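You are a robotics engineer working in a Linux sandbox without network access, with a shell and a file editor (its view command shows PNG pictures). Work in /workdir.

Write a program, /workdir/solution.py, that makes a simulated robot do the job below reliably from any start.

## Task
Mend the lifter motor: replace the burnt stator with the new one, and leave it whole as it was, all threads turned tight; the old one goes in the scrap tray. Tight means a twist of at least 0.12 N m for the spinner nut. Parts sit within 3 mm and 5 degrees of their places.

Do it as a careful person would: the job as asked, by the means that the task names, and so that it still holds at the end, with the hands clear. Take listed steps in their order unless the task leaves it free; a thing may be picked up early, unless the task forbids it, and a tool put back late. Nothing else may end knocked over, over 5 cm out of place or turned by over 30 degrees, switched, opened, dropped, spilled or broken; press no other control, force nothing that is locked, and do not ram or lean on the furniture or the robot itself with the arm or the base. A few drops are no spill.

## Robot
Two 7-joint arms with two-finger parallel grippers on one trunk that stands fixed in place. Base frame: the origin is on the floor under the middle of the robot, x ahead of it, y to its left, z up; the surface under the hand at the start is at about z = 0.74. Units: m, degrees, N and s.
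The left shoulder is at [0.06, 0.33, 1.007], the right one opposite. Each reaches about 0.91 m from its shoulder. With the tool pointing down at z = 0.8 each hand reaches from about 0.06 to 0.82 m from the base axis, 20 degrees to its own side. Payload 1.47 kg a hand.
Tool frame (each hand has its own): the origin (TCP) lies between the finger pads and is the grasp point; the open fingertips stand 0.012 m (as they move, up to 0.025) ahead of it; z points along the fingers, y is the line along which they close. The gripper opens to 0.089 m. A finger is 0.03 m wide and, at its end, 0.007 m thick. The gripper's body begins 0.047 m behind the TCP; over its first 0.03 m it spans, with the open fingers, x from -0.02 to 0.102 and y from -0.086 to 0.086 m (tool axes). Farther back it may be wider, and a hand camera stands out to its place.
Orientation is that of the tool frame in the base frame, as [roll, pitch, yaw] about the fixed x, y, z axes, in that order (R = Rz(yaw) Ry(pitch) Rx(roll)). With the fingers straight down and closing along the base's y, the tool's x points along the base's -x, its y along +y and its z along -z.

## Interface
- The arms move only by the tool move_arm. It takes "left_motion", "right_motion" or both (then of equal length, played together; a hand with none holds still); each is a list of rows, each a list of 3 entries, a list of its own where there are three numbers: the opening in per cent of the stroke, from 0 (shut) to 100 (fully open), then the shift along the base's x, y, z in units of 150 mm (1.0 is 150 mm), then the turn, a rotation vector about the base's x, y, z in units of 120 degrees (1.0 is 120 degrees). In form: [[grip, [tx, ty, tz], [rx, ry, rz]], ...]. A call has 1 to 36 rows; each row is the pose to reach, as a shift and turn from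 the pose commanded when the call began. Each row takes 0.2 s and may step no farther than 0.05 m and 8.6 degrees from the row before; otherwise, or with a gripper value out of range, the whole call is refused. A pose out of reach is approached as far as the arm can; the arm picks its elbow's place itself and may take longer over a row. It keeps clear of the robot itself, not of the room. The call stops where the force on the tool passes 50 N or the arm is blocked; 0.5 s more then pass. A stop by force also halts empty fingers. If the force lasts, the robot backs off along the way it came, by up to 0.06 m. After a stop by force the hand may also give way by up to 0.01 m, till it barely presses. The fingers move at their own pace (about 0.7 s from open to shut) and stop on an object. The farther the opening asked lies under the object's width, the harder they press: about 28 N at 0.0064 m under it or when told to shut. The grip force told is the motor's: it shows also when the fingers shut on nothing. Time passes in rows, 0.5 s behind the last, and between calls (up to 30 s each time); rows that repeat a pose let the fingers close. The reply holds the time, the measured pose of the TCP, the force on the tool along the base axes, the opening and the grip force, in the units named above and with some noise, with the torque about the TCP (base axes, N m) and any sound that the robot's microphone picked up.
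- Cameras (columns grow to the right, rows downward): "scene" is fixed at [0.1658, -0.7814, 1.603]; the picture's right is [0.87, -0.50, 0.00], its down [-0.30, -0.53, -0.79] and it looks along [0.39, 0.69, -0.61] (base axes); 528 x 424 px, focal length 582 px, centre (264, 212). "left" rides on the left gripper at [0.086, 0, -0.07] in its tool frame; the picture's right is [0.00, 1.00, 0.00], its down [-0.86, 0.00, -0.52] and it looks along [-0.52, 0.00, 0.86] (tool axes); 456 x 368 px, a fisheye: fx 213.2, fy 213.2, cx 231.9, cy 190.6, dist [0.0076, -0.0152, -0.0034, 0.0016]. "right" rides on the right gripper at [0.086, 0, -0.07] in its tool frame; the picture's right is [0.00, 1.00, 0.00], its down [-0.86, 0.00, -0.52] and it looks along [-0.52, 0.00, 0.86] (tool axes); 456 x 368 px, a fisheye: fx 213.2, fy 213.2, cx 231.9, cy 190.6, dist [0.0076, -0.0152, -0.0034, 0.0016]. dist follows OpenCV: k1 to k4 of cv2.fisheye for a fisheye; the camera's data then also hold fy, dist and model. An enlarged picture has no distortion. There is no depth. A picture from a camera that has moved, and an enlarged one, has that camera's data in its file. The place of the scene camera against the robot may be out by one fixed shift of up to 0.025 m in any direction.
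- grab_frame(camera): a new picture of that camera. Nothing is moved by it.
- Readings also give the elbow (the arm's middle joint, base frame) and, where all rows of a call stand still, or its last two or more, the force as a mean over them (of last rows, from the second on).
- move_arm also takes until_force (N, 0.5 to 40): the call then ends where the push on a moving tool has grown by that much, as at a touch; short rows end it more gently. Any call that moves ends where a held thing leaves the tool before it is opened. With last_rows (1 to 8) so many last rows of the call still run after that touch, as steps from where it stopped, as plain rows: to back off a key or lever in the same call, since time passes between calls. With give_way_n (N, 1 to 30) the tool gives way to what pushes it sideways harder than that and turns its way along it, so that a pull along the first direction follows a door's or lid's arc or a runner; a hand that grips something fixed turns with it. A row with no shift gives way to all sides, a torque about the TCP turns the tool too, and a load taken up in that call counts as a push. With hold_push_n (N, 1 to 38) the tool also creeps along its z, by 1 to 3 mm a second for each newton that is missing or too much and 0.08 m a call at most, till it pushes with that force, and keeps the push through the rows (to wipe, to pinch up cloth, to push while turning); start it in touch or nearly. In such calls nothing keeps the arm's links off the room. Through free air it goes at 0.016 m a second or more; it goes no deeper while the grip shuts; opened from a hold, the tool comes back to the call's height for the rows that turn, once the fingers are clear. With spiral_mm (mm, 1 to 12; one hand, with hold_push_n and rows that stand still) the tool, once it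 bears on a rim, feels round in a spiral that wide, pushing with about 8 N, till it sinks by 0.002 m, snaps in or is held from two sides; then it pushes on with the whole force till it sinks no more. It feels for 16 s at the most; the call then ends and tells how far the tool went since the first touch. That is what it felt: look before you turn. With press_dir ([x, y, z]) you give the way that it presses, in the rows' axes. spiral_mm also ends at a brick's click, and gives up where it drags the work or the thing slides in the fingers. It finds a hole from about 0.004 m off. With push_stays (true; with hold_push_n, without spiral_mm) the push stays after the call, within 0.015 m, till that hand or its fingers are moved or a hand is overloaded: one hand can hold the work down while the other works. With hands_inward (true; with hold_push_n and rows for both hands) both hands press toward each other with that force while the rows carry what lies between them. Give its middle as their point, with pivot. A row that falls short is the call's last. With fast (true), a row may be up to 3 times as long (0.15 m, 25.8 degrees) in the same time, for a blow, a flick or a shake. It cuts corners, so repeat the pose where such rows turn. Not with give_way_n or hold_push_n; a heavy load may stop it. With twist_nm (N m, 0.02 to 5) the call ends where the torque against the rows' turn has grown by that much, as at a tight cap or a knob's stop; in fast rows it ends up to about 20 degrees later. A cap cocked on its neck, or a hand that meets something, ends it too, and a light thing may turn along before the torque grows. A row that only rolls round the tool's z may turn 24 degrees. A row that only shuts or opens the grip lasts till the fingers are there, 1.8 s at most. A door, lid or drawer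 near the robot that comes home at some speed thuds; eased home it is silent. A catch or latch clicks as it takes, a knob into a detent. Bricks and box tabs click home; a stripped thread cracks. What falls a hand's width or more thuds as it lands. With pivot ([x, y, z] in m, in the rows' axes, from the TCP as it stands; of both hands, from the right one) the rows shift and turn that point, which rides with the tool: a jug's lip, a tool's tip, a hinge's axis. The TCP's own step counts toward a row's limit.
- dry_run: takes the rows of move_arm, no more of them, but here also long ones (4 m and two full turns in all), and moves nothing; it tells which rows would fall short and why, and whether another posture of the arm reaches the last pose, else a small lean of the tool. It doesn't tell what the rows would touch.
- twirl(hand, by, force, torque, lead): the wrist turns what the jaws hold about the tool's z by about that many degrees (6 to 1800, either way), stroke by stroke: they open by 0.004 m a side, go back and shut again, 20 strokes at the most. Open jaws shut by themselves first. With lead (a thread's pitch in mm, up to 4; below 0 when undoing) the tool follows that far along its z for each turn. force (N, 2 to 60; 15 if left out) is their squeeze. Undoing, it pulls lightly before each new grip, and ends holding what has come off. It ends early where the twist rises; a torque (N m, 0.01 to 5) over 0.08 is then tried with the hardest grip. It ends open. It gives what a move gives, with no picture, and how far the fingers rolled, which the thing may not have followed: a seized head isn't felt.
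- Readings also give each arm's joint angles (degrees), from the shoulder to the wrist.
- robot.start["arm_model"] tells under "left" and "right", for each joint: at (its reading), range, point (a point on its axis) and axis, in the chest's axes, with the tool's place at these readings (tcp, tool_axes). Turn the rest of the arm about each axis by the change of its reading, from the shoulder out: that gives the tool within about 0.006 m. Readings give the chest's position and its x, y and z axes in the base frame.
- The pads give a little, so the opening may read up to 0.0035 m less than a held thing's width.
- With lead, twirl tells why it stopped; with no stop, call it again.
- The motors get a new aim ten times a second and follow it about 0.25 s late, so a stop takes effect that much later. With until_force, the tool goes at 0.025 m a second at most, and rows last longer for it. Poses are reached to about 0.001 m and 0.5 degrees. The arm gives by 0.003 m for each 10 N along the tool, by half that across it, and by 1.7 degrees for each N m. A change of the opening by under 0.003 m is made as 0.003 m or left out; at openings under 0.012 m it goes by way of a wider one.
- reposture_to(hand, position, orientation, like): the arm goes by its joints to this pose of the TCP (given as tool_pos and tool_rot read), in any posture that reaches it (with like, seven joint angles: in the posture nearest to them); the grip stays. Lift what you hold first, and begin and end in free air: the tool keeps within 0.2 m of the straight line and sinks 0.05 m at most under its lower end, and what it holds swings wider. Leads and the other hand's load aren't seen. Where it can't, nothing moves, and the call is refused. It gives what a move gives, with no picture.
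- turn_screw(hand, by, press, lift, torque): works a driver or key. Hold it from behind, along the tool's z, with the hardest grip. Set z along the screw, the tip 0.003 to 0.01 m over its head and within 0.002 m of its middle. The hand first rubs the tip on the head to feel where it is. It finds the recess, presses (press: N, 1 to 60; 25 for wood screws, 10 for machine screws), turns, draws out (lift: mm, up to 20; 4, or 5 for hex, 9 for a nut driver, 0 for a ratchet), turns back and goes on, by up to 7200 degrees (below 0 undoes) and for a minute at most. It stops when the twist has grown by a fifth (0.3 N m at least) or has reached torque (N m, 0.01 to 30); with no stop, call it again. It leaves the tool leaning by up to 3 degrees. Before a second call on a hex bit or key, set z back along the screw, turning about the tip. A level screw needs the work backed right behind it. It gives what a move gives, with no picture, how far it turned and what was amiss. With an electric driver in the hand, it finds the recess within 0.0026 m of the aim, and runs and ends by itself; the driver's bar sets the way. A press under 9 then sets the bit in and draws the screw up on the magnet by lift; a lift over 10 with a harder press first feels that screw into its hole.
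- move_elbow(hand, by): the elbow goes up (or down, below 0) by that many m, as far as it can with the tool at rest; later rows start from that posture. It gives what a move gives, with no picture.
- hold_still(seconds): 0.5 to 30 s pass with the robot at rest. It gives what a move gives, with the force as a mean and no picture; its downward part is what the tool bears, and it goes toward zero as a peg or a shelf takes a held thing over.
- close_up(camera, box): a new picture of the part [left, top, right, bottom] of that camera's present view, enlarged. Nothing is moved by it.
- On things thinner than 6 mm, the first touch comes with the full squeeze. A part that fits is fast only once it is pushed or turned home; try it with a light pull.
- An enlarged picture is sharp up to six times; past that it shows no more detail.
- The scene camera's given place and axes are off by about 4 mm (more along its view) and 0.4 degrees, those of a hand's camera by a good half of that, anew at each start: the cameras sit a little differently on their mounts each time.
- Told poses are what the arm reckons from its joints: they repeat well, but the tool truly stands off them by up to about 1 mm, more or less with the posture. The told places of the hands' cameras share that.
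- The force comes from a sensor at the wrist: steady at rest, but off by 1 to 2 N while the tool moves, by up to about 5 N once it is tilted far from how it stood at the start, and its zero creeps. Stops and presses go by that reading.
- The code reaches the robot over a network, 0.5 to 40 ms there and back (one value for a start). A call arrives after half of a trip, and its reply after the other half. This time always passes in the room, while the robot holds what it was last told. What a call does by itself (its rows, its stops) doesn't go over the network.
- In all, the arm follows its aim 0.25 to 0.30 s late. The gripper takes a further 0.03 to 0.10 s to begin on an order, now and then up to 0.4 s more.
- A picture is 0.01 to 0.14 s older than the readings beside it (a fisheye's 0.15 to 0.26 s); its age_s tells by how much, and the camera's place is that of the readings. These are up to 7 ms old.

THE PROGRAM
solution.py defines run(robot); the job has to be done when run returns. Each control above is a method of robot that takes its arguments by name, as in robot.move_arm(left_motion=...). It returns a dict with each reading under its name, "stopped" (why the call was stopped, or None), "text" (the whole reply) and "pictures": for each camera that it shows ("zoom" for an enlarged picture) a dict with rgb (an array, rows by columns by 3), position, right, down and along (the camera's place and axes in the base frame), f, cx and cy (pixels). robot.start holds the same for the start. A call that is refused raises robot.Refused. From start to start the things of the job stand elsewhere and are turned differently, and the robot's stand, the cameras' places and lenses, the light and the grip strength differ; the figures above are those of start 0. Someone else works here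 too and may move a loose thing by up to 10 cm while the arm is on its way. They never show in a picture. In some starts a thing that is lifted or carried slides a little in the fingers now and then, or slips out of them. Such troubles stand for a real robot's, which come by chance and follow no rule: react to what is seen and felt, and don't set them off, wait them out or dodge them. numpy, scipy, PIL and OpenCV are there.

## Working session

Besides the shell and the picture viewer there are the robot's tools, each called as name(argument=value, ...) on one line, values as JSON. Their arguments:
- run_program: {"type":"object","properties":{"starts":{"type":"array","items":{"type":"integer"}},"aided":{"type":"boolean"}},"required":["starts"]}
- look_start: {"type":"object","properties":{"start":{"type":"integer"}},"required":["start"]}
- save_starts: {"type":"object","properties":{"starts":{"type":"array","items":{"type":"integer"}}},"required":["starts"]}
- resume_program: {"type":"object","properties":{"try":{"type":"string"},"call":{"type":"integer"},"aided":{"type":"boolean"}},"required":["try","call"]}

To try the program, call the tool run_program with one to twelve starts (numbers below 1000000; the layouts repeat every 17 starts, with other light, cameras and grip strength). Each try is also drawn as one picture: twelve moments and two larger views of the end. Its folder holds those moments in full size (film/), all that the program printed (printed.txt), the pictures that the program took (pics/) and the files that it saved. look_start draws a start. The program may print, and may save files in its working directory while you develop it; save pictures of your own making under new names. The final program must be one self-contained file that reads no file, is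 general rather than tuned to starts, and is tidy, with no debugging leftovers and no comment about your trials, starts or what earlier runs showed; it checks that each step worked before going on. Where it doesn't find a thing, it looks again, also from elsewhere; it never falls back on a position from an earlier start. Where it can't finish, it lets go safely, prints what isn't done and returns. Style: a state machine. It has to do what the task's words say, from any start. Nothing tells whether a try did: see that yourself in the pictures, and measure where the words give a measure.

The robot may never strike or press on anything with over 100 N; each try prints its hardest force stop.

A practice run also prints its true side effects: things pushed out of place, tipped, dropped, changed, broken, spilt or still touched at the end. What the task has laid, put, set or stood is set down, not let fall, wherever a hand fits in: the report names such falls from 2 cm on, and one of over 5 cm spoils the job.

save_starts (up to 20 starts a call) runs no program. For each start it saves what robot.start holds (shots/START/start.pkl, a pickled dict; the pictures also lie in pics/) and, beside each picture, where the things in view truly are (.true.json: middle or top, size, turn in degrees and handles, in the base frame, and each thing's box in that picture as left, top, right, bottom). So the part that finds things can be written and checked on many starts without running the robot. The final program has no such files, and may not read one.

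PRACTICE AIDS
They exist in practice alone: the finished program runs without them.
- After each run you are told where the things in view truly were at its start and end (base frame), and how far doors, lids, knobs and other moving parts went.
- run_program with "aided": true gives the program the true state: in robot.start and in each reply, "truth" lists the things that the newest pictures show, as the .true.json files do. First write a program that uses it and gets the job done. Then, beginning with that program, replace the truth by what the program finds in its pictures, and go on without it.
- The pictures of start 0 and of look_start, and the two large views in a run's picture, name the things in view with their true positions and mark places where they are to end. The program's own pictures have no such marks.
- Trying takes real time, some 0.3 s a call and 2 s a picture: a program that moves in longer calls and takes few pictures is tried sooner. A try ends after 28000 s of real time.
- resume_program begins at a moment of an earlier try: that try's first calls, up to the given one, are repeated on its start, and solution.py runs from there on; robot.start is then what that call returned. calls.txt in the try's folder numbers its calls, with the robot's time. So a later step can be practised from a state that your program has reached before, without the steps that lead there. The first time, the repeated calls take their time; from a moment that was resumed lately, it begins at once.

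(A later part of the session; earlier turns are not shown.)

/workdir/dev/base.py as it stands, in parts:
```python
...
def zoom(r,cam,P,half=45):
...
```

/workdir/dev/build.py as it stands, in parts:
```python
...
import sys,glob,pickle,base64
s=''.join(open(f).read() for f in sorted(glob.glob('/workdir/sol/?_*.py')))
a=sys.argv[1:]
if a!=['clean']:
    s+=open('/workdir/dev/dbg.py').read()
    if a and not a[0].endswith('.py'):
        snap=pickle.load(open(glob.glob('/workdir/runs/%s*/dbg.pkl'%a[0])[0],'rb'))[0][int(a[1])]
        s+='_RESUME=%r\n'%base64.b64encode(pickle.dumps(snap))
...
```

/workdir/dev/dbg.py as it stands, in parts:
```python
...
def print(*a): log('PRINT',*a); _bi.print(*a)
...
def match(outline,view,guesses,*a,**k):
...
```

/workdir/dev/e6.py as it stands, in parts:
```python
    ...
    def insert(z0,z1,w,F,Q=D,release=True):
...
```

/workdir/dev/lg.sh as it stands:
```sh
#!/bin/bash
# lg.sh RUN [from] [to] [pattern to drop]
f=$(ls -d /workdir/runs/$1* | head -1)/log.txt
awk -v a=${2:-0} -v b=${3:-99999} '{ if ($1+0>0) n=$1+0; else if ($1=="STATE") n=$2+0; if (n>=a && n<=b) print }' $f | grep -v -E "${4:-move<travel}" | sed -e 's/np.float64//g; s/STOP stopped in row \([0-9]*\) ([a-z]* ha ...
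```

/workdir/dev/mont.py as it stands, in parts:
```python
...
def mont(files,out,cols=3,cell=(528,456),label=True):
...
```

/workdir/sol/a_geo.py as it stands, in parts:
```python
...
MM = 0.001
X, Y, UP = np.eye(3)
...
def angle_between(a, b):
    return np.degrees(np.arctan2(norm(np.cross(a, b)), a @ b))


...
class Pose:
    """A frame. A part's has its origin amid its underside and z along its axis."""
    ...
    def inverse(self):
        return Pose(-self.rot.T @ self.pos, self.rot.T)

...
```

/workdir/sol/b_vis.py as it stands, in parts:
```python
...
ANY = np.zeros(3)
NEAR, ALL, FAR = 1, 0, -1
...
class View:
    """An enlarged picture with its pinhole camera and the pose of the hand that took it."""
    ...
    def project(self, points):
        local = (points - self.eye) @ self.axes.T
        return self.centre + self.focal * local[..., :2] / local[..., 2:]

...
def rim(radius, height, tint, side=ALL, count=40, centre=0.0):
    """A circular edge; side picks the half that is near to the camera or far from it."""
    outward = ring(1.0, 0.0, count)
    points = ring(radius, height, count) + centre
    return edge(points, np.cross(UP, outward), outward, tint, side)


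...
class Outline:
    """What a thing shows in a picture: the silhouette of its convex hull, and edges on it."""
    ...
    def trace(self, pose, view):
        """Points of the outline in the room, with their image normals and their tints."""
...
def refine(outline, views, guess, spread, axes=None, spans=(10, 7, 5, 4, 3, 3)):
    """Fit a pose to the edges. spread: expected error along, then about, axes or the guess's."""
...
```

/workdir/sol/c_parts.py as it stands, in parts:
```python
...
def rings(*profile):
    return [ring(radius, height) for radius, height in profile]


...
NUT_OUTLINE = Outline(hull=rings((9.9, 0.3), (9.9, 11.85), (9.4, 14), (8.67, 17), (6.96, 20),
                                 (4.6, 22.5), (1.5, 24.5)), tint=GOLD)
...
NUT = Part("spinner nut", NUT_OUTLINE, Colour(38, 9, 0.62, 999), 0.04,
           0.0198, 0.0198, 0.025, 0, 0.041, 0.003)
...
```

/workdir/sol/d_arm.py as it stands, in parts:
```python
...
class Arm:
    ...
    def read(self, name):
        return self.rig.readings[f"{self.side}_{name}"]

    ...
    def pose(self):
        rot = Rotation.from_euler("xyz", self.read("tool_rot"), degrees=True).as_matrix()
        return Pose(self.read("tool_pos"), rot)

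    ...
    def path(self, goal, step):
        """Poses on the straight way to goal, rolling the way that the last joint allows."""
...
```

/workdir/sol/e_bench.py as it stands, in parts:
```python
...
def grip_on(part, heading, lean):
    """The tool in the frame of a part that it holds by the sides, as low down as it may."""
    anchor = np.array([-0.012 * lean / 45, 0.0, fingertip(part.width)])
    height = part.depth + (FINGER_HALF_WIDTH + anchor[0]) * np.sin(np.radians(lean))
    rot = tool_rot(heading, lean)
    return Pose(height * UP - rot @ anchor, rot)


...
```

View /workdir/start0/pics/000_scene.png

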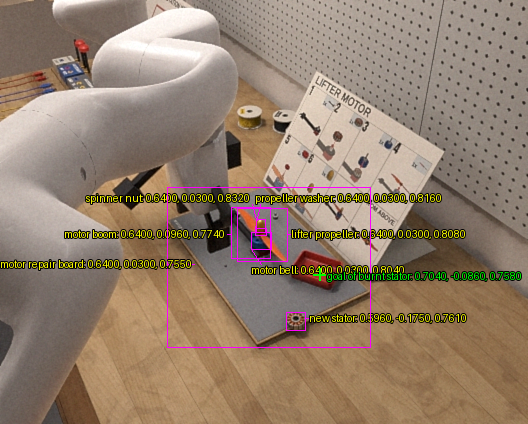

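```bash
cd /workdir; ls runs runs/017* dev; dev/lg.sh 017 147 260 'move<travel'
```

```text
dev:
base.py
build.py
calib.py
collect.py
dbg.py
e1.py
e2.py
e3.py
e4.py
e5.py
e6.py
e7.py
e8.py
fing.py
handov.py
lay.py
lg.sh
meas.py
mont.py
prof.py
scan.py
t2.py
t3.py
util.py
vw.py
x1.py

runs:
002_start6
004_start6
005_start6
006_start6
007_start6
008_start6
009_start6
010_start6
011_start0
011_start1
011_start11
011_start13
011_start15
011_start3
011_start4
011_start9
012_start0
013_start4
014_start0
014_start1
014_start11
014_start13
014_start3
014_start9
015_start6
016_start6
017_start6

runs/017_start6:
calls.txt
dbg.pkl
film
film.png
fit_003.jpg
fit_006.jpg
fit_009.jpg
fit_011.jpg
fit_013.jpg
fit_019.jpg
fit_021.jpg
fit_024.jpg
fit_031.jpg
fit_038.jpg
fit_044.jpg
fit_047.jpg
fit_054.jpg
fit_059.jpg
fit_062.jpg
fit_069.jpg
fit_075.jpg
fit_078.jpg
fit_085.jpg
fit_092.jpg
fit_098.jpg
fit_103.jpg
fit_112.jpg
fit_117.jpg
fit_119.jpg
fit_122.jpg
fit_130.jpg
fit_133.jpg
fit_138.jpg
fit_140.jpg
fit_142.jpg
fit_151.jpg
fit_154.jpg
fit_158.jpg
fit_160.jpg
fit_162.jpg
fit_173.jpg
fit_177.jpg
fit_183.jpg
fit_185.jpg
fit_187.jpg
fit_208.jpg
fit_210.jpg
fit_215.jpg
fit_217.jpg
fit_219.jpg
fit_228.jpg
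fit_231.jpg
fit_236.jpg
fit_239.jpg
fit_246.jpg
fit_249.jpg
fit_254.jpg
fit_256.jpg
fit_258.jpg
log.txt
pics
printed.txt
solution.py
 147 move<fit<_run_code L 4 [0.6383, 0.1307, 0.8423] [180.0, -15.5, -29.4] J7 27.8 F [-0.77, 0.02, 0.57] g 0.0476 
STATE 147 FIT bell t 410.4
 PLAN bell ((14.5), 'left', 'head', 0, 'lean', 0, 'turn', (0.0))
 151 FIT sight bell 0.90 [0.56 0.2809 0.7536] tilt 0.1 yaw 14.9 moved [ 0.3 -1.2 0.2] err [-0. -0.1 -0.4] tt 0 yaw -75.0
 152 move<reach<take L 4 [0.5602, 0.2805, 0.8427] [179.9, -0.1, 0.0] J7 41.9 F [-0.41, -0.1, 0.2] g 0.0549 
 153 feel<lower<reach L 11 [0.5598, 0.2807, 0.8118] [179.9, -0.1, 0.0] J7 43.3 F [-0.31, -0.17, 0.09] g 0.0549 {'uf': 6} 
 154 FIT sight bell 0.88 [0.56 0.2809 0.7534] tilt 0.1 yaw 14.8 moved [ 0. 0. -0.2] err [ 0.1 -0.1 -0.6] tt 0 yaw -75.0
 155 feel<reach<take L 16 [0.5599, 0.2809, 0.7817] [179.9, -0.1, 0.0] J7 44.8 F [-0.42, -0.14, 0.14] g 0.0549 {'uf': 4} 
 156 grip<grasp<take L 4 [0.5599, 0.2807, 0.7818] [179.9, -0.1, 0.0] J7 44.8 F [-0.43, -0.1, 0.26] g 0.0412 
 157 move<lift<take L 5 [0.56, 0.281, 0.8374] [179.9, -0.1, 0.0] J7 41.9 F [-0.62, -0.21, -0.06] g 0.0412 
 158 FIT measure_hold bell 0.59 [0.5598 0.2808 0.8093] tilt 0.5 yaw 15.0 moved [ 0.1 -0. 0.4] err [ 0. -0.2 -0.7] tt 0 yaw -75.0
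 160 FIT measure_motor new stator 0.90 [0.6406 0.1298 0.7777] tilt 0.2 yaw 150.3 moved [ 0.1 -0.1 -0.2] err [-0.4 -0.2 -0.3] tt 0 yaw 120.0
 161 move<slide_on<fit L 5 [0.6408, 0.1302, 0.8382] [-179.8, -0.9, -14.6] J7 34.8 F [-0.24, -0.21, -0.34] g 0.0412 
 162 FIT measure_hold bell 0.70 [0.6412 0.1298 0.8101] tilt 0.5 yaw 0.4 moved [ 0. -0.1 0.1] err [ 0. -0.2 0.1] tt 1 yaw -90.0
 163 move<slide_on<fit L 4 [0.6399, 0.1301, 0.8278] [-179.9, -0.9, -14.6] J7 35.2 F [-0.39, -0.09, -0.38] g 0.0412 
 164 move<slide_on<fit L 4 [0.6401, 0.1301, 0.8257] [-179.8, -0.9, -14.6] J7 35.2 F [-0.34, -0.17, -0.2] g 0.0412 
 165 feel<slide_on<fit L 21 [0.6399, 0.1298, 0.8101] [-179.9, -0.8, -14.6] J7 35.7 F [-0.8, -0.1, 0.9] g 0.0412 {'uf': 4} TOUCH17
 166 feel<snap_on<fit L 14 [0.6405, 0.1293, 0.8089] [-179.8, -1.0, -14.5] J7 35.9 F [-8.13, 4.81, 18.24] g 0.0412 {'uf': 22} 
 167 grip<release<fit L 4 [0.6403, 0.1294, 0.8098] [-179.9, -0.9, -14.6] J7 35.7 F [-0.37, -0.12, 0.34] g 0.0552 
 168 move<fit<_run_code L 5 [0.64, 0.1298, 0.8582] [-179.9, -0.9, -14.6] J7 34.3 F [-0.54, 0.0, 0.35] g 0.0552 
PRINT Setback while trying to fit the bell: the left arm fell short of its goal.
 169 move<recover<_run_code L 4 [0.6407, 0.13, 0.8699] [-179.9, -0.9, -14.6] J7 33.9 F [-0.53, 0.04, 0.22] g 0.0552 
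STATE 169 FIT propeller t 445.7
 PLAN propeller ((20.1), 'left', 'head', 270, 'lean', 0, 'turn', (0.0))
 173 FIT sight propeller 0.84 [0.6812 0.0702 0.7537] tilt 0.9 yaw 89.9 moved [ 0.4 0. -0.5] err [ 0.3 -0.8 -0.3] tt 0 yaw -89.0
 175 move<reach<take L 4 [0.6821, 0.0702, 0.8696] [180.0, 0.2, -90.0] J7 -43.6 F [-0.25, -0.07, 0.02] g 0.0308 
 176 feel<lower<reach L 18 [0.6811, 0.07, 0.8109] [180.0, 0.2, -90.0] J7 -41.9 F [-0.39, 0.0, 0.13] g 0.0308 {'uf': 6} 
 177 FIT sight propeller 0.92 [0.6812 0.0695 0.7553] tilt 0.7 yaw 89.8 moved [-0.1 -0.7 1.6] err [ 0.2 -1.6 1.3] tt 0 yaw -89.0
 179 move<reach<take L 4 [0.6811, 0.07, 0.812] [180.0, 0.2, -90.0] J7 -41.9 F [-0.36, 0.01, 0.14] g 0.0308 
 180 feel<reach<take L 15 [0.6813, 0.0696, 0.7824] [180.0, 0.2, -90.0] J7 -41.4 F [-0.32, 0.05, 0.13] g 0.0308 {'uf': 4} 
 181 grip<grasp<take L 4 [0.6813, 0.0696, 0.7824] [180.0, 0.2, -90.0] J7 -41.4 F [-0.38, 0.03, 0.14] g 0.0179 
 182 move<lift<take L 6 [0.6816, 0.0694, 0.8701] [180.0, 0.2, -90.0] J7 -43.4 F [-0.36, 0.08, 0.22] g 0.0179 
 183 FIT measure_hold propeller 0.77 [0.6817 0.0698 0.8423] tilt 1.0 yaw 90.0 moved [-0.3 0.3 -0.8] err [-0.3 -1.3 0.3] tt 0 yaw -89.0
 185 FIT measure_motor bell 0.90 [0.6415 0.1293 0.782 ] tilt 0.3 yaw 0.0 moved [ 0.9 -0.5 1.3] err [ 0.4 -0.8 0. ] tt 0 yaw -90.0
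 186 move<slide_on<fit L 5 [0.6416, 0.1294, 0.8705] [-180.0, -0.5, -90.6] J7 -40.5 F [-0.09, 0.0, 0.12] g 0.0179 
 187 FIT measure_hold propeller 0.74 [0.6416 0.1299 0.8421] tilt 0.6 yaw 89.4 moved [ 0.1 0.5 -0.4] err [ 0.6 -0.1 0.1] tt 1 yaw -89.0
 188 move<slide_on<fit L 4 [0.6417, 0.1291, 0.8616] [179.8, -1.0, -90.6] J7 -40.5 F [-0.32, 0.02, 0.0] g 0.0179 
 189 move<slide_on<fit L 4 [0.6419, 0.1291, 0.8594] [179.8, -1.0, -90.6] J7 -40.4 F [-0.43, 0.08, 0.1] g 0.0179 
 190 feel<slide_on<fit L 29 [0.6418, 0.1291, 0.8541] [179.8, -1.0, -90.6] J7 -40.3 F [-0.6, 0.0, -0.1] g 0.0179 {'uf': 4} TOUCH8
 191 move<slide_on<fit L 4 [0.6418, 0.1292, 0.8594] [179.8, -1.0, -90.6] J7 -40.4 F [-0.38, -0.12, -0.04] g 0.0179 
 192 move<slide_on<fit L 4 [0.641, 0.1284, 0.8595] [179.8, -1.0, -90.6] J7 -40.3 F [-0.32, -0.01, -0.08] g 0.0179 
 193 feel<slide_on<fit L 29 [0.6418, 0.1282, 0.8548] [179.8, -1.0, -90.6] J7 -40.3 F [-0.5, 0.4, 1.0] g 0.0179 {'uf': 4} TOUCH7
 194 move<slide_on<fit L 4 [0.6413, 0.1277, 0.8593] [179.8, -1.0, -90.6] J7 -40.3 F [-0.34, 0.09, -0.09] g 0.0179 
 195 move<slide_on<fit L 4 [0.6414, 0.13, 0.8591] [179.8, -1.0, -90.6] J7 -40.4 F [-0.4, -0.01, -0.03] g 0.0179 
 196 feel<slide_on<fit L 29 [0.6415, 0.1295, 0.8546] [179.8, -1.0, -90.6] J7 -40.3 F [-0.5, 0.2, 0.8] g 0.0179 {'uf': 4} TOUCH8
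 197 move<slide_on<fit L 4 [0.6418, 0.1303, 0.859] [179.8, -1.0, -90.6] J7 -40.6 F [-0.35, -0.01, 0.08] g 0.0179 
 198 move<slide_on<fit L 4 [0.6425, 0.1292, 0.8593] [179.8, -1.0, -90.6] J7 -40.5 F [-0.3, -0.06, 0.02] g 0.0179 
 199 feel<slide_on<fit L 29 [0.6423, 0.129, 0.8553] [179.8, -1.0, -90.6] J7 -40.4 F [-0.6, 0.0, 0.8] g 0.0179 {'uf': 4} TOUCH8
 200 move<slide_on<fit L 4 [0.6424, 0.129, 0.859] [179.8, -1.0, -90.6] J7 -40.5 F [-0.33, 0.08, 0.04] g 0.0179 
 201 move<slide_on<fit L 4 [0.641, 0.1293, 0.8588] [179.8, -1.0, -90.6] J7 -40.3 F [-0.33, 0.06, 0.02] g 0.0179 
 202 feel<slide_on<fit L 29 [0.6406, 0.1293, 0.8322] [179.8, -1.0, -90.6] J7 -39.7 F [-0.5, 0.0, 0.9] g 0.0179 {'uf': 4} TOUCH26
 203 grip<release<fit L 4 [0.6406, 0.1293, 0.8323] [179.8, -1.0, -90.6] J7 -39.7 F [-0.44, -0.08, 0.29] g 0.0308 
 204 move<fit<_run_code L 4 [0.6407, 0.1298, 0.8713] [179.8, -1.0, -90.6] J7 -40.7 F [-0.54, 0.03, 0.48] g 0.0308 
STATE 204 FIT washer t 499.6
 PLAN washer ((10.3), 'left', 'head', 0, 'lean', 0, 'turn', (0.0))
 208 FIT sight washer 0.96 [0.5796 0.0001 0.7535] tilt 0.1 yaw -15.0 moved [-0. -0.3 0.4] err [-0.4 0.1 -0.5] tt 0 yaw -95.0
 209 feel<lower<reach L 19 [0.5795, 0.0001, 0.8094] [180.0, 0.3, -0.1] J7 59.9 F [-0.31, -0.03, 0.17] g 0.0353 {'uf': 6} 
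 210 FIT sight washer 0.89 [0.5802 0.0001 0.7544] tilt 0.4 yaw -15.0 moved [ 0.6 -0.1 0.9] err [0.2 0.1 0.4] tt 0 yaw -95.0
 211 move<reach<take L 4 [0.5805, -0.0001, 0.8107] [180.0, 0.3, -0.1] J7 59.7 F [-0.3, 0.09, 0.17] g 0.0353 
 212 feel<reach<take L 16 [0.5803, -0.0, 0.7806] [180.0, 0.3, -0.1] J7 60.7 F [-0.34, -0.14, 0.16] g 0.0353 {'uf': 4} 
 213 grip<grasp<take L 4 [0.5803, -0.0, 0.7806] [180.0, 0.3, -0.1] J7 60.7 F [-0.35, -0.16, 0.19] g 0.0221 
 214 move<lift<take L 6 [0.5796, -0.0002, 0.8708] [180.0, 0.3, -0.1] J7 58.2 F [-0.5, 0.03, 0.24] g 0.0221 
 215 FIT measure_hold washer 0.73 [ 0.5782 -0. 0.8441] tilt 0.5 yaw -15.1 moved [-1. 0.1 -1. ] err [-0.8 -0. -0.9] tt 1 yaw -96.0
 217 FIT measure_motor bell 0.58 [0.6406 0.1291 0.7822] tilt 0.3 yaw -0.3 moved [-0.9 -0.2 0.1] err [-0.3 -0.8 0.2] tt 0 yaw -90.0
 218 move<slide_on<fit L 5 [0.6414, 0.1293, 0.8707] [-179.8, 0.1, 14.8] J7 59.0 F [-0.12, -0.03, 0.0] g 0.0221 
 219 FIT measure_hold washer 0.71 [0.6404 0.1289 0.8435] tilt 0.5 yaw -0.2 moved [ 0.1 -0.1 0. ] err [-0.6 -1.1 -1.5] tt 2 yaw -81.0
 220 move<slide_on<fit L 4 [0.6416, 0.1289, 0.8604] [179.9, -0.2, 14.8] J7 59.5 F [-0.3, -0.04, -0.07] g 0.0221 
 221 move<slide_on<fit L 4 [0.6414, 0.1289, 0.8583] [179.9, -0.2, 14.8] J7 59.6 F [-0.43, -0.09, 0.03] g 0.0221 
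 222 feel<slide_on<fit L 21 [0.6415, 0.129, 0.8403] [179.9, -0.1, 14.8] J7 60.2 F [-0.5, -0.1, 0.7] g 0.0221 {'uf': 4} TOUCH19
 223 grip<release<fit L 4 [0.6415, 0.1291, 0.8403] [179.9, -0.2, 14.8] J7 60.2 F [-0.35, -0.01, 0.13] g 0.0347 
 224 move<fit<_run_code L 4 [0.6413, 0.129, 0.8712] [179.9, -0.2, 14.8] J7 59.3 F [-0.53, -0.04, 0.51] g 0.0347 
STATE 224 FIT spinner nut t 533.1
 PLAN spinner nut ((2.8), 'left', 'head', -30, 'lean', 0, 'turn', (120.0))
 228 FIT sight spinner nut 0.97 [0.5608 0.0594 0.7541] tilt 0.1 yaw 105.0 moved [ 0.7 -0.5 -0.5] err [-0.2 -0.5 0.6] tt 0 yaw -81.0
 229 move<reach<take L 4 [0.561, 0.0595, 0.8709] [180.0, 0.3, -30.1] J7 26.9 F [-0.42, -0.17, -0.01] g 0.0325 
 230 feel<lower<reach L 18 [0.5606, 0.0598, 0.8121] [180.0, 0.3, -30.1] J7 29.5 F [-0.44, -0.17, 0.12] g 0.0325 {'uf': 6} 
 231 FIT sight spinner nut 0.90 [0.5604 0.0593 0.7538] tilt 1.0 yaw 105.0 moved [-0.5 -0.2 -0.3] err [-0.8 -0.6 0.3] tt 0 yaw -81.0
 232 move<reach<take L 4 [0.5607, 0.0597, 0.8122] [180.0, 0.3, -30.1] J7 29.5 F [-0.47, -0.15, 0.18] g 0.0325 
 233 feel<reach<take L 16 [0.5601, 0.059, 0.7815] [180.0, 0.3, -30.1] J7 30.8 F [-0.42, -0.18, 0.17] g 0.0325 {'uf': 4} 
 234 grip<grasp<take L 4 [0.5601, 0.059, 0.7815] [180.0, 0.3, -30.1] J7 30.8 F [-0.4, -0.16, 0.17] g 0.0196 
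 235 move<lift<take L 6 [0.5598, 0.0593, 0.8711] [180.0, 0.3, -30.1] J7 27.5 F [-0.58, -0.1, 0.15] g 0.0196 
 236 FIT measure_hold spinner nut 0.30 [0.5599 0.0578 0.8424] tilt 8.6 yaw 104.9 moved [ 0.2 -1.8 -0.9] err [-1.7 -1.2 -1.2] tt 0 yaw -81.0
PRINT Setback while trying to fit the spinner nut: the spinner nut sits badly in the fingers.
 238 feel<lower<set_down L 20 [0.5802, 0.0587, 0.8054] [180.0, 0.3, -30.1] J7 28.2 F [-0.43, -0.25, -0.05] g 0.0196 {'uf': 6} 
 239 FIT measure_hold spinner nut 0.53 [0.5805 0.0584 0.7793] tilt 5.2 yaw 104.9 moved [ 0.6 -0.4 1.7] err [ 1.5 -1.2 0.7] tt 0 yaw -81.0
 240 feel<set_down<park L 26 [0.5791, 0.0605, 0.7817] [180.0, -2.9, -30.1] J7 30.4 F [-0.6, -0.1, 0.2] g 0.0196 {'uf': 3} TOUCH18
 241 grip<release<set_down L 4 [0.5789, 0.0605, 0.7817] [-179.9, -3.5, -30.1] J7 30.8 F [-0.47, -0.1, 0.18] g 0.0328 
 242 move<set_down<park L 6 [0.5791, 0.06, 0.8714] [-179.9, -3.5, -30.1] J7 27.2 F [-0.55, -0.08, 0.36] g 0.0328 
STATE 242 FIT spinner nut t 566.0
 PLAN spinner nut ((3.3), 'left', 'head', -30, 'lean', 0, 'turn', (120.0))
 246 FIT sight spinner nut 0.96 [0.5806 0.0596 0.7542] tilt 0.4 yaw 104.9 moved [-0.3 0.1 -1.4] err [-0.4 -0.4 0.7] tt 0 yaw -81.0
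 247 move<reach<take L 4 [0.5801, 0.0593, 0.8706] [179.9, -0.4, -30.2] J7 24.4 F [-0.36, -0.36, -0.01] g 0.0333 
 248 feel<lower<reach L 18 [0.581, 0.0593, 0.8125] [179.9, -0.4, -30.2] J7 26.7 F [-0.35, -0.26, 0.03] g 0.0333 {'uf': 6} 
 249 FIT sight spinner nut 0.89 [0.5805 0.0596 0.7535] tilt 0.8 yaw 104.9 moved [-0.1 -0. -0.8] err [-0.6 -0.3 -0. ] tt 0 yaw -81.0
 250 move<reach<take L 4 [0.581, 0.0593, 0.8116] [179.9, -0.4, -30.2] J7 26.8 F [-0.42, -0.22, 0.11] g 0.0333 
 251 feel<reach<take L 16 [0.5804, 0.0596, 0.7812] [179.9, -0.4, -30.2] J7 28.0 F [-0.35, -0.37, 0.19] g 0.0333 {'uf': 4} 
 252 grip<grasp<take L 4 [0.5804, 0.0597, 0.7813] [179.9, -0.4, -30.2] J7 28.0 F [-0.32, -0.34, 0.25] g 0.0196 
 253 move<lift<take L 6 [0.5803, 0.0601, 0.8711] [179.9, -0.4, -30.2] J7 24.9 F [-0.62, -0.26, 0.1] g 0.0196 
 254 FIT measure_hold spinner nut 0.56 [0.581 0.0591 0.8447] tilt 2.3 yaw 104.8 moved [ 0.5 -0.3 1.5] err [ 0.5 -1.1 1.2] tt 0 yaw -80.0
 256 FIT measure_motor bell 0.54 [0.6407 0.1295 0.7815] tilt 0.2 yaw -0.4 moved [ 0.1 0.4 -0.6] err [-0.2 -0.6 -0.5] tt 0 yaw -90.0
 257 move<slide_on<fit L 5 [0.6386, 0.1295, 0.8704] [-179.9, -3.0, -15.3] J7 30.3 F [-0.23, -0.45, -0.05] g 0.0196 
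 258 FIT measure_hold spinner nut 0.56 [0.6411 0.1291 0.8452] tilt 2.2 yaw 119.7 moved [ 0.4 -0.1 0.9] err [ 1.5 -1.1 1.7] tt 3 yaw -66.0
 259 move<slide_on<fit L 4 [0.6374, 0.131, 0.8577] [179.8, -5.7, -15.3] J7 32.2 F [-0.35, -0.26, -0.21] g 0.0196 
 260 move<slide_on<fit L 4 [0.6383, 0.1304, 0.8557] [179.8, -5.7, -15.3] J7 32.2 F [-0.65, -0.2, -0.09] g 0.0196 
```

```bash
cd /workdir/runs/017_start6; python ../../dev/mont.py 4 400 400 fit_236.jpg fit_254.jpg fit_258.jpg fit_256.jpg fit_219.jpg fit_187.jpg fit_185.jpg fit_162.jpg; ls -la m.png ../../m.png; cat ../../dev/mont.py; sed -n 1,30p calls.txt; ls pics | head -20
```

```text
-rw-r--r-- 1 agent agent 1427337 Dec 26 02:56 ../../m.png
import sys,cv2,numpy as np
def mont(files,out,cols=3,cell=(528,456),label=True):
    ims=[]
    for f in files:
        im=cv2.imread(f) if isinstance(f,str) else f
        s=min(cell[0]/im.shape[1],cell[1]/im.shape[0])
        if abs(s-1)>1e-3: im=cv2.resize(im,None,fx=s,fy=s,interpolation=cv2.INTER_CUBIC if s>1 else cv2.INTER_AREA)
        c=np.zeros((cell[1],cell[0],3),np.uint8); im=im[:cell[1],:cell[0]]; c[:im.shape[0],:im.shape[1]]=im
        if label and isinstance(f,str): cv2.putText(c,f.replace('runs/','').replace('pics/','')[-34:],(3,12),0,0.42,(0,255,255),1)
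        ims.append(c)
    while len(ims)%cols: ims.append(np.zeros_like(ims[0]))
    cv2.imwrite(out,np.vstack([np.hstack(ims[i:i+cols]) for i in range(0,len(ims),cols)]))
if __name__=='__main__':
    cols=int(sys.argv[1]); w=int(sys.argv[2]); h=int(sys.argv[3])
    mont(sys.argv[4:],'/workdir/m.png',cols,(w,h))
1 3.8 s move_arm
2 7.3 s move_arm
3 7.3 s close_up
4 11.1 s move_arm
5 14.7 s move_arm
6 14.7 s close_up
7 17.3 s move_arm
8 17.3 s close_up
9 17.4 s close_up
10 19.0 s move_arm
11 19.0 s close_up
12 21.2 s move_arm
13 21.2 s close_up
14 21.3 s close_up
15 22.7 s move_arm
16 24.9 s move_arm
17 24.9 s close_up
18 25.0 s close_up
19 25.0 s close_up
20 25.3 s close_up
21 25.4 s close_up
22 25.7 s close_up
23 28.3 s move_arm
24 28.3 s close_up
25 28.4 s close_up
26 29.7 s move_arm
27 34.1 s move_arm
28 95.8 s twirl
29 97.3 s move_arm
30 101.8 s move_arm
000_left.json
000_left.png
000_right.json
000_right.png
000_scene.json
000_scene.png
004_zoom.json
004_zoom.png
008_zoom.json
008_zoom.png
010_zoom.json
010_zoom.png
011_zoom.json
011_zoom.png
013_zoom.json
013_zoom.png
016_zoom.json
016_zoom.png
017_zoom.json
017_zoom.pngls: cannot access 'm.png': No such file or directory
```

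View /workdir/m.png

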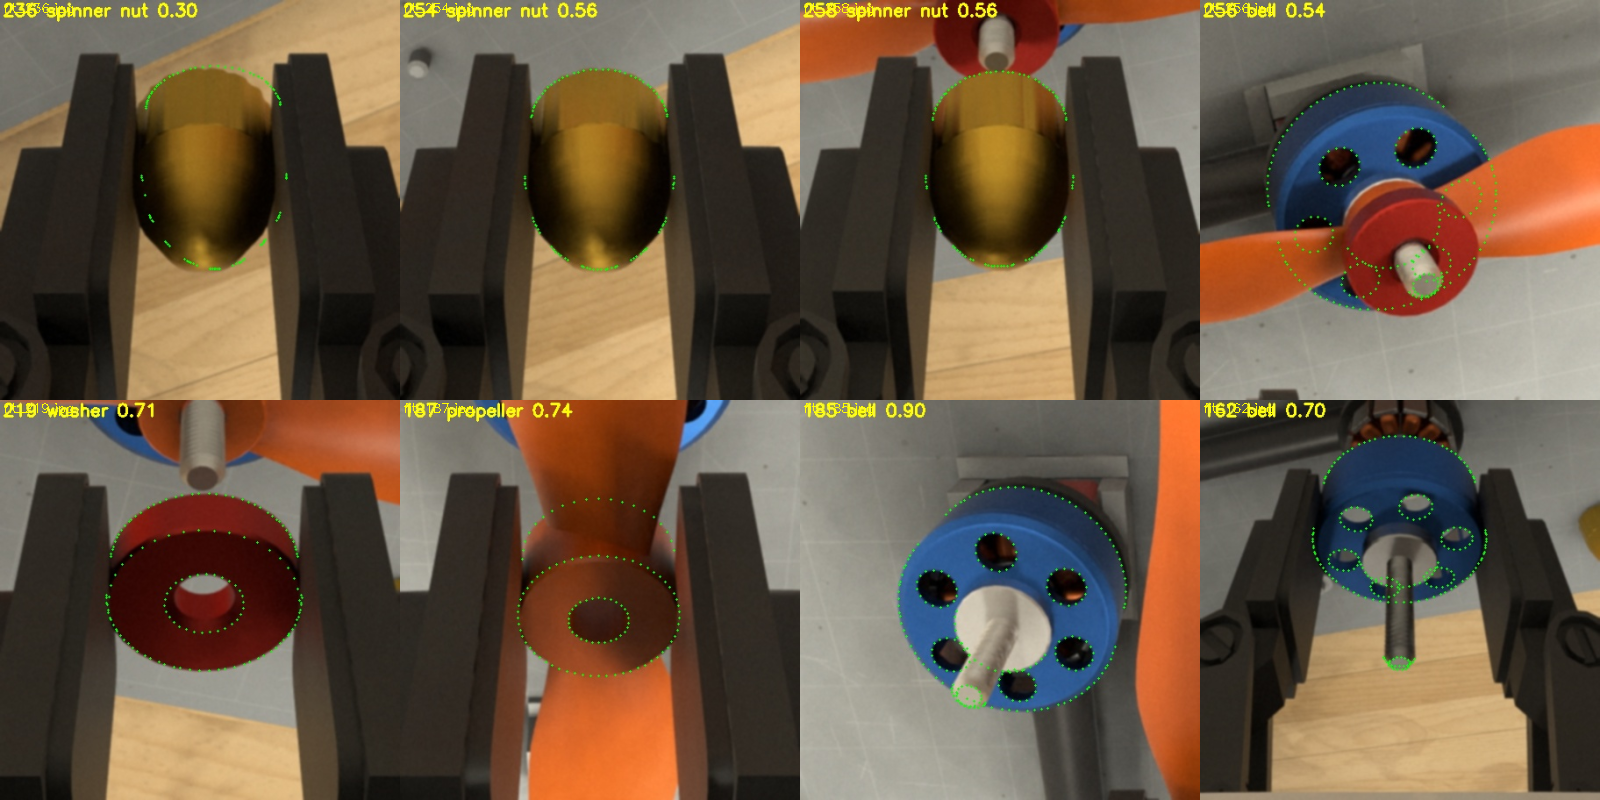

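```bash
cd /workdir; grep -h -i -m3 "heard" runs/0*/printed.txt runs/0*/log.txt | cut -c1-260 | head; cat runs/017_start6/pics/016_zoom.json; ls runs/017_start6/pics | grep png | tr '\n' ' '; grep FIT runs/017_start6/log.txt | grep -E "nut|propeller" | cut -c1-170
```

```text
time: 422.9 | left_tool_pos: [0.636, 0.1287, 0.8042] | left_tool_rot: [178.2, -0.1, 90.2] | left_wrist_force: [-1.1, -0.1, 1.2] | left_mean force: [-2.31, 0.16, 9.07] | left_wrist_torque: [-0.09, 0.0, 0.0] | left_finger_gap: 0.042 | left_grasp_force: 27.8 | le
  96 feel<pull_off<_run_code R 17 [0.6338, 0.1258, 0.8288] [179.9, -45.0, 44.9] J7 6.6 F [0.76, -2.03, -0.41] g 0.042 {'until_force': 35}  ['heard: pop']
{"position": [0.7221, 0.1018, 0.9567], "right": [-0.3272, -0.945, 0.0015], "down": [-0.8075, 0.2804, 0.519], "along": [-0.4908, 0.1686, -0.8548], "f": 1119.5, "cx": 227.5, "cy": 286.5, "age_s": 0.183}000_left.png 000_right.png 000_scene.png 004_zoom.png 008_zoom.png 010_zoom.png 011_zoom.png 013_zoom.png 016_zoom.png 017_zoom.png 020_zoom.png 021_zoom.png 022_zoom.png 023_zoom.png 024_zoom.png 025_zoom.png 028_zoom.png 029_zoom.png 038_zoom.png 039_zoom.png 047_zoom.png 048_zoom.png 055_zoom.png 059_zoom.png 065_zoom.png 067_zoom.png 073_zoom.png 076_zoom.png 082_zoom.png 084_zoom.png 085_zoom.png 091_zoom.png 094_zoom.png 100_zoom.png 102_zoom.png 110_zoom.png 117_zoom.png 123_zoom.png 129_zoom.png 133_zoom.png 138_zoom.png 140_zoom.png 143_zoom.png 150_zoom.png 152_zoom.png 155_zoom.png 161_zoom.png 163_zoom.png 165_zoom.png 172_zoom.png 175_zoom.png 178_zoom.png 182_zoom.png 184_zoom.png 186_zoom.png 196_zoom.png 198_zoom.png 199_zoom.png 202_zoom.png 203_zoom.png 209_zoom.png 211_zoom.png 213_zoom.png 233_zoom.png 235_zoom.png 237_zoom.png 243_zoom.png 245_zoom.png 247_zoom.png 254_zoom.png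 256_zoom.png 260_zoom.png 265_zoom.png 268_zoom.png 273_zoom.png 275_zoom.png 279_zoom.png 284_zoom.png 286_zoom.png 288_zoom.png   44 FIT measure_hold spinner nut 0.52 [0.6393 0.1307 0.8646] tilt 1.6 yaw 130.0 moved [-0.7  1.  -0.1] err [-0.5 -0.7  1.1] true tilt 0 yaw -56.0
  47 FIT measure_hold spinner nut 0.51 [0.5596 0.0587 0.7763] tilt 0.6 yaw 105.0 moved [-0.1 -0.3 -0.1] err [-0.4 -0.1  0.8] true tilt 2 yaw -81.0
  75 FIT measure_hold propeller 0.73 [0.6406 0.1298 0.843 ] tilt 1.1 yaw 89.2 moved [-0.2 -0.6  0.3] err [ 0.6 -0.3  0. ] true tilt 0 yaw -89.0
  78 FIT measure_hold propeller 0.75 [0.6808 0.0699 0.7759] tilt 0.5 yaw 89.9 moved [0.  0.2 0.1] err [-0.2 -1.2 -0.1] true tilt 1 yaw -89.0
STATE 169 FIT propeller t 445.7
  173 FIT sight propeller 0.84 [0.6812 0.0702 0.7537] tilt 0.9 yaw 89.9 moved [ 0.4  0.  -0.5] err [ 0.3 -0.8 -0.3] true tilt 0 yaw -89.0
  177 FIT sight propeller 0.92 [0.6812 0.0695 0.7553] tilt 0.7 yaw 89.8 moved [-0.1 -0.7  1.6] err [ 0.2 -1.6  1.3] true tilt 0 yaw -89.0
  183 FIT measure_hold propeller 0.77 [0.6817 0.0698 0.8423] tilt 1.0 yaw 90.0 moved [-0.3  0.3 -0.8] err [-0.3 -1.3  0.3] true tilt 0 yaw -89.0
  187 FIT measure_hold propeller 0.74 [0.6416 0.1299 0.8421] tilt 0.6 yaw 89.4 moved [ 0.1  0.5 -0.4] err [ 0.6 -0.1  0.1] true tilt 1 yaw -89.0
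STATE 224 FIT spinner nut t 533.1
  228 FIT sight spinner nut 0.97 [0.5608 0.0594 0.7541] tilt 0.1 yaw 105.0 moved [ 0.7 -0.5 -0.5] err [-0.2 -0.5  0.6] true tilt 0 yaw -81.0
  231 FIT sight spinner nut 0.90 [0.5604 0.0593 0.7538] tilt 1.0 yaw 105.0 moved [-0.5 -0.2 -0.3] err [-0.8 -0.6  0.3] true tilt 0 yaw -81.0
  236 FIT measure_hold spinner nut 0.30 [0.5599 0.0578 0.8424] tilt 8.6 yaw 104.9 moved [ 0.2 -1.8 -0.9] err [-1.7 -1.2 -1.2] true tilt 0 yaw -81.0
  239 FIT measure_hold spinner nut 0.53 [0.5805 0.0584 0.7793] tilt 5.2 yaw 104.9 moved [ 0.6 -0.4  1.7] err [ 1.5 -1.2  0.7] true tilt 0 yaw -81.0
STATE 242 FIT spinner nut t 566.0
  246 FIT sight spinner nut 0.96 [0.5806 0.0596 0.7542] tilt 0.4 yaw 104.9 moved [-0.3  0.1 -1.4] err [-0.4 -0.4  0.7] true tilt 0 yaw -81.0
  249 FIT sight spinner nut 0.89 [0.5805 0.0596 0.7535] tilt 0.8 yaw 104.9 moved [-0.1 -0.  -0.8] err [-0.6 -0.3 -0. ] true tilt 0 yaw -81.0
  254 FIT measure_hold spinner nut 0.56 [0.581  0.0591 0.8447] tilt 2.3 yaw 104.8 moved [ 0.5 -0.3  1.5] err [ 0.5 -1.1  1.2] true tilt 0 yaw -80.0
  258 FIT measure_hold spinner nut 0.56 [0.6411 0.1291 0.8452] tilt 2.2 yaw 119.7 moved [ 0.4 -0.1  0.9] err [ 1.5 -1.1  1.7] true tilt 3 yaw -66.0
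```

```bash
cd /workdir; cat > dev/off.py <<'EOF'
import glob,pickle,json,cv2,numpy as np
exec(''.join(open(f).read() for f in sorted(glob.glob('/workdir/sol/?_*.py'))))
np.set_printoptions(precision=4,suppress=True,linewidth=200)
def load(run):
    """fits of a run dir, each with its view"""
    d=run if '/' in run else glob.glob('/workdir/runs/%s*'%run)[0]
    snap,fits=pickle.load(open(d+'/dbg.pkl','rb'))
    if fits and 'pic' not in fits[0]:
        calls=[int(l.split()[0]) for l in open(d+'/calls.txt') if 'close_up' in l]
        pics=dict(zip(calls,sorted(glob.glob(d+'/pics/*zoom.png'))))
    for f in fits:
        if 'pic' in f: p=dict(f['pic']); p['rgb']=cv2.imdecode(p['rgb'],1)
        else:
            p=json.load(open(pics[f['n']][:-3]+'json')); p['rgb']=cv2.imread(pics[f['n']])[:,:,::-1]
        f['view']=View(p,f['eye'],Pose(*f['tool'])); f['P']=Pose(*f['pose']); f['run']=d.split('/')[-1]
    return fits
def draw(view,outline,pose,txt=''):
    im=np.clip(view.rgb[:,:,::-1],0,255).astype(np.uint8).copy()
    for u,w in view.project(outline.trace(pose,view)[0]):
        if abs(u)<2000 and abs(w)<2000: cv2.circle(im,(int(round(u)),int(round(w))),1,(0,255,0),-1)
    cv2.putText(im,txt,(3,18),0,0.6,(0,255,255),2); return im
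import sys; sys.path.insert(0,'/workdir/dev'); from mont import mont
EOF
cat > dev/t4.py <<'EOF'
exec(open('/workdir/dev/off.py').read())
F=[f for f in load('017') if f['name']=='spinner nut']
hull=rings((9.9, 0.3), (9.9, 11.85), (9.4, 14), (8.67, 17), (6.96, 20),(4.6, 22.5), (1.5, 24.5))
O={'gold':NUT_OUTLINE,'any':Outline(hull=hull),'any+rim':Outline([rim(9.9,11.85,ANY,NEAR,60)],hull)}
ims=[]
for f in F:
    v=f['view']; t=v.tool
    for k,o in O.items():
        if f['by']=='measure_hold':
            g=t@grip_on(NUT,0,0).inverse()
            fit=match(o,v,[g],0.006,np.array([0.003,0.001,0.002,0,6,0]),t.rot)
            firm=refine(o,[v],g,np.array([0.002,0.0003,0,0,0,0]),t.rot)
            rel=t.inverse()@fit.pose; r0=t.inverse()@g
            print(f['n'],k,'loose %.2f'%fit.support,(rel.pos-r0.pos)/MM,'%.1f'%angle_between(rel.axis,-UP),'firm %.2f'%firm.support,(t.inverse()(firm.pose.pos)-r0.pos)/MM)
        else:
            fit=match(o,v,[f['P']],0.006,np.array([0.003,0.003,0.004,6,6,0])); print(f['n'],k,'%.2f'%fit.support,fit.pose.pos,'%.1f'%fit.pose.tilt)
        if k=='any+rim': ims.append(draw(v,o,fit.pose,str(f['n'])))
mont(ims,'/workdir/m.png',5,(320,320))
EOF
python dev/t4.py
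```

```text
44 gold loose 0.53 [ 1.1743 -0.1711  0.3526] 2.4 firm 0.46 [ 1.007  -0.1475 -0.    ]
44 any loose 0.67 [ 0.6095 -0.0194  1.3238] 4.5 firm 0.70 [ 1.0964 -0.0478 -0.    ]
44 any+rim loose 0.69 [ 0.8364 -0.0293  0.0965] 2.3 firm 0.55 [ 1.2485 -0.0104  0.    ]
47 gold loose 0.51 [ 0.9136 -0.2517  0.0324] 0.3 firm 0.51 [ 0.9057 -0.1922 -0.    ]
47 any loose 0.79 [ 0.2736 -0.204   1.2586] 2.2 firm 0.73 [ 1.0753 -0.1124  0.    ]
47 any+rim loose 0.72 [ 0.5639 -0.1605  0.3473] 1.5 firm 0.64 [ 1.1625 -0.1183  0.    ]
228 gold 0.97 [0.5608 0.0594 0.7541] 0.2
228 any 0.93 [0.561  0.0593 0.7544] 0.8
228 any+rim 0.93 [0.5616 0.0591 0.7561] 1.2
231 gold 0.92 [0.5604 0.0593 0.7538] 1.0
231 any 0.89 [0.5607 0.0591 0.7545] 0.6
231 any+rim 0.91 [0.561  0.0589 0.7553] 1.6
236 gold loose 0.19 [ 6.7532  3.4543 -0.9241] 2.1 firm 0.36 [-0.2712  0.0197 -0.    ]
236 any loose 0.62 [ 0.5825 -0.0552 -0.3168] 5.0 firm 0.62 [-0.3164 -0.0423 -0.    ]
236 any+rim loose 0.72 [ 0.4551 -0.0589 -0.9238] 0.7 firm 0.68 [-0.1996 -0.0778 -0.    ]
239 gold loose 0.51 [ 0.9869 -0.0214 -1.1717] 2.7 firm 0.48 [-0.2516 -0.0332 -0.    ]
239 any loose 0.63 [ 0.5431 -0.0915 -0.3275] 4.8 firm 0.66 [-0.2941 -0.037  -0.    ]
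239 any+rim loose 0.74 [ 0.5362 -0.0798 -1.0957] 1.2 firm 0.66 [-0.2058 -0.0309 -0.    ]
246 gold 0.96 [0.5804 0.0597 0.7539] 0.1
246 any 0.97 [0.5808 0.0595 0.7547] 0.2
246 any+rim 0.95 [0.5812 0.0593 0.7559] 1.4
249 gold 0.90 [0.5805 0.0596 0.7534] 1.0
249 any 0.91 [0.5808 0.0593 0.7542] 0.3
249 any+rim 0.92 [0.581  0.0593 0.7549] 1.7
254 gold loose 0.51 [ 0.1124  0.0565 -0.5448] 0.1 firm 0.43 [-0.3501  0.0306 -0.    ]
254 any loose 0.67 [ 0.4012  0.0357 -0.3774] 3.9 firm 0.69 [-0.3672  0.0492 -0.    ]
254 any+rim loose 0.77 [ 0.3568  0.0504 -1.1352] 2.1 firm 0.61 [-0.2458  0.0642 -0.    ]
258 gold loose 0.53 [ 0.1543 -0.0147 -0.524 ] 0.4 firm 0.51 [-0.2431 -0.0309 -0.    ]
258 any loose 0.66 [ 0.335   0.0031 -0.1668] 4.5 firm 0.73 [-0.3394 -0.0081 -0.    ]
258 any+rim loose 0.73 [ 0.4284 -0.0189 -0.9983] 1.3 firm 0.67 [-0.1728 -0.01   -0.    ]
```

```bash
cd /workdir; cat > dev/t4.py <<'EOF'
exec(open('/workdir/dev/off.py').read())
F=[f for f in load('017') if f['name']=='spinner nut']
for R0,R,h in ((9.9,9.9,11.85),(9.9,9.7,12),(9.9,9.9,12.3),(10,10,12),(9.9,9.5,12),(10,9.7,12.2),(10,10,12.4)):
  hull=rings((R0, 0.3), (R0, 11.85), (9.4, 14), (8.67, 17), (6.96, 20),(4.6, 22.5), (1.5, 24.5))
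  o=Outline([rim(R,h,ANY,NEAR,60)],hull); out=[]
  for f in F:
    v=f['view']; t=v.tool
    if f['by']=='measure_hold':
        g=t@grip_on(NUT,0,0).inverse()
        fit=match(o,v,[g],0.006,np.array([0.003,0.001,0.002,0,6,0]),t.rot)
        firm=refine(o,[v],g,np.array([0.002,0.0003,0,0,0,0]),t.rot)
        rel=t.inverse()@fit.pose; r0=t.inverse()@g
        out.append('%.2f/%.2f z%.1f t%.1f'%(fit.support,firm.support,(rel.pos-r0.pos)[2]/MM,angle_between(rel.axis,-UP)))
    else:
        fit=match(o,v,[f['P']],0.006,np.array([0.003,0.003,0.004,6,6,0])); out.append('[%.2f %.1f t%.1f]'%(fit.support,fit.pose.pos[2]/MM-754,fit.pose.tilt))
  print(R0,R,h,' '.join(out))
EOF
python dev/t4.py; grep -h -i "heard" runs/0*/printed.txt | head -2 | tr '|' '\n' | tail -8 | cut -c1-200; grep -n "keys" runs/00*/printed.txt | head -3 | cut -c1-600
```

```text
9.9 9.9 11.85 0.69/0.55 z0.1 t2.3 0.72/0.64 z0.3 t1.5 [0.93 2.1 t1.2] [0.91 1.3 t1.6] 0.72/0.68 z-0.9 t0.7 0.74/0.66 z-1.1 t1.2 [0.95 1.9 t1.4] [0.92 0.9 t1.7] 0.77/0.61 z-1.1 t2.1 0.73/0.67 z-1.0 t1.3
9.9 9.7 12 0.74/0.59 z-0.5 t3.9 0.76/0.60 z-0.1 t2.9 [0.94 3.8 t2.8] [0.86 2.2 t3.5] 0.75/0.53 z-1.5 t2.4 0.77/0.53 z-1.7 t3.0 [0.96 3.4 t3.1] [0.88 1.5 t3.4] 0.78/0.57 z-1.6 t3.3 0.75/0.62 z-1.5 t2.8
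9.9 9.9 12.3 0.72/0.56 z-0.5 t4.0 0.78/0.57 z-0.2 t3.0 [0.91 2.4 t1.5] [0.87 1.6 t2.5] 0.72/0.49 z-1.6 t2.5 0.71/0.54 z-1.8 t3.1 [0.97 2.3 t2.2] [0.88 1.2 t2.7] 0.77/0.57 z-1.6 t3.3 0.73/0.56 z-1.6 t3.0
10 10 12 0.73/0.61 z0.2 t2.6 0.77/0.56 z0.4 t2.1 [0.93 1.2 t1.0] [0.82 0.9 t1.8] 0.70/0.62 z-1.0 t1.5 0.76/0.61 z-1.1 t2.2 [0.93 0.8 t1.1] [0.84 0.3 t1.7] 0.80/0.57 z-1.2 t2.7 0.72/0.55 z-1.0 t2.0
9.9 9.5 12 0.72/0.59 z-0.6 t4.3 0.72/0.62 z-0.4 t4.0 [0.86 5.2 t4.1] [0.76 2.6 t4.8] 0.71/0.47 z-2.0 t3.6 0.79/0.56 z-2.2 t4.2 [0.84 4.6 t4.2] [0.81 1.9 t4.6] 0.72/0.60 z-2.0 t4.4 0.73/0.61 z-1.8 t3.9
10 9.7 12.2 0.72/0.61 z-0.7 t5.0 0.75/0.56 z-0.3 t4.2 [0.81 3.8 t3.7] [0.77 2.3 t4.8] 0.70/0.55 z-1.7 t3.6 0.75/0.58 z-1.9 t4.3 [0.80 3.6 t4.2] [0.82 1.6 t4.4] 0.73/0.59 z-1.8 t4.5 0.69/0.61 z-1.6 t4.1
10 10 12.4 0.72/0.57 z-0.2 t4.0 0.72/0.55 z0.0 t3.4 [0.93 1.2 t1.0] [0.86 0.9 t1.8] 0.70/0.52 z-1.5 t2.9 0.72/0.56 z-1.7 t3.5 [0.90 1.0 t1.2] [0.84 0.8 t2.8] 0.70/0.56 z-1.5 t3.6 0.72/0.56 z-1.4 t3.4
 left_finger_gap: 0.042 
 left_grasp_force: 27.8 
 left_joint angles: [67.7, 65.3, -71.4, 89.5, 64.3, 71.6, 76.2] 
 left joints allow a turn about the tool's z of: [310.0, -100.0] 
 the left tool went since the first touch: [-0.0043, -0.0008, -0.0074] 
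 heard: snap 
 stops so far: 2, the hardest at 50 N 
 stopped in row 6 (left hand): it sank and bears again, or is held from two sides; the commanded pose is now the measured one
runs/002_start6/printed.txt:2:{'position': array([ 0.4311, -0.3452,  1.5239]), 'right': array([ 0.8879, -0.46  ,  0.    ]), 'down': array([-0.3645, -0.7035, -0.6101]), 'along': array([ 0.2806,  0.5417, -0.7923]), 'f': 2232.4, 'cx': -395.1, 'cy': 161.9, 'age_s': 0.095, 'rgb': (424, 528, 3)} dict_keys(['stopped', 'text', '3.85 times; it has an f, cx and cy of its own', 'pictures'])
runs/002_start6/printed.txt:22:chest axes: [[1.0, 0.0, 0.0], [0.0, 1.0, 0.0], [0.0, 0.0, 1.0]] dict_keys([])
```

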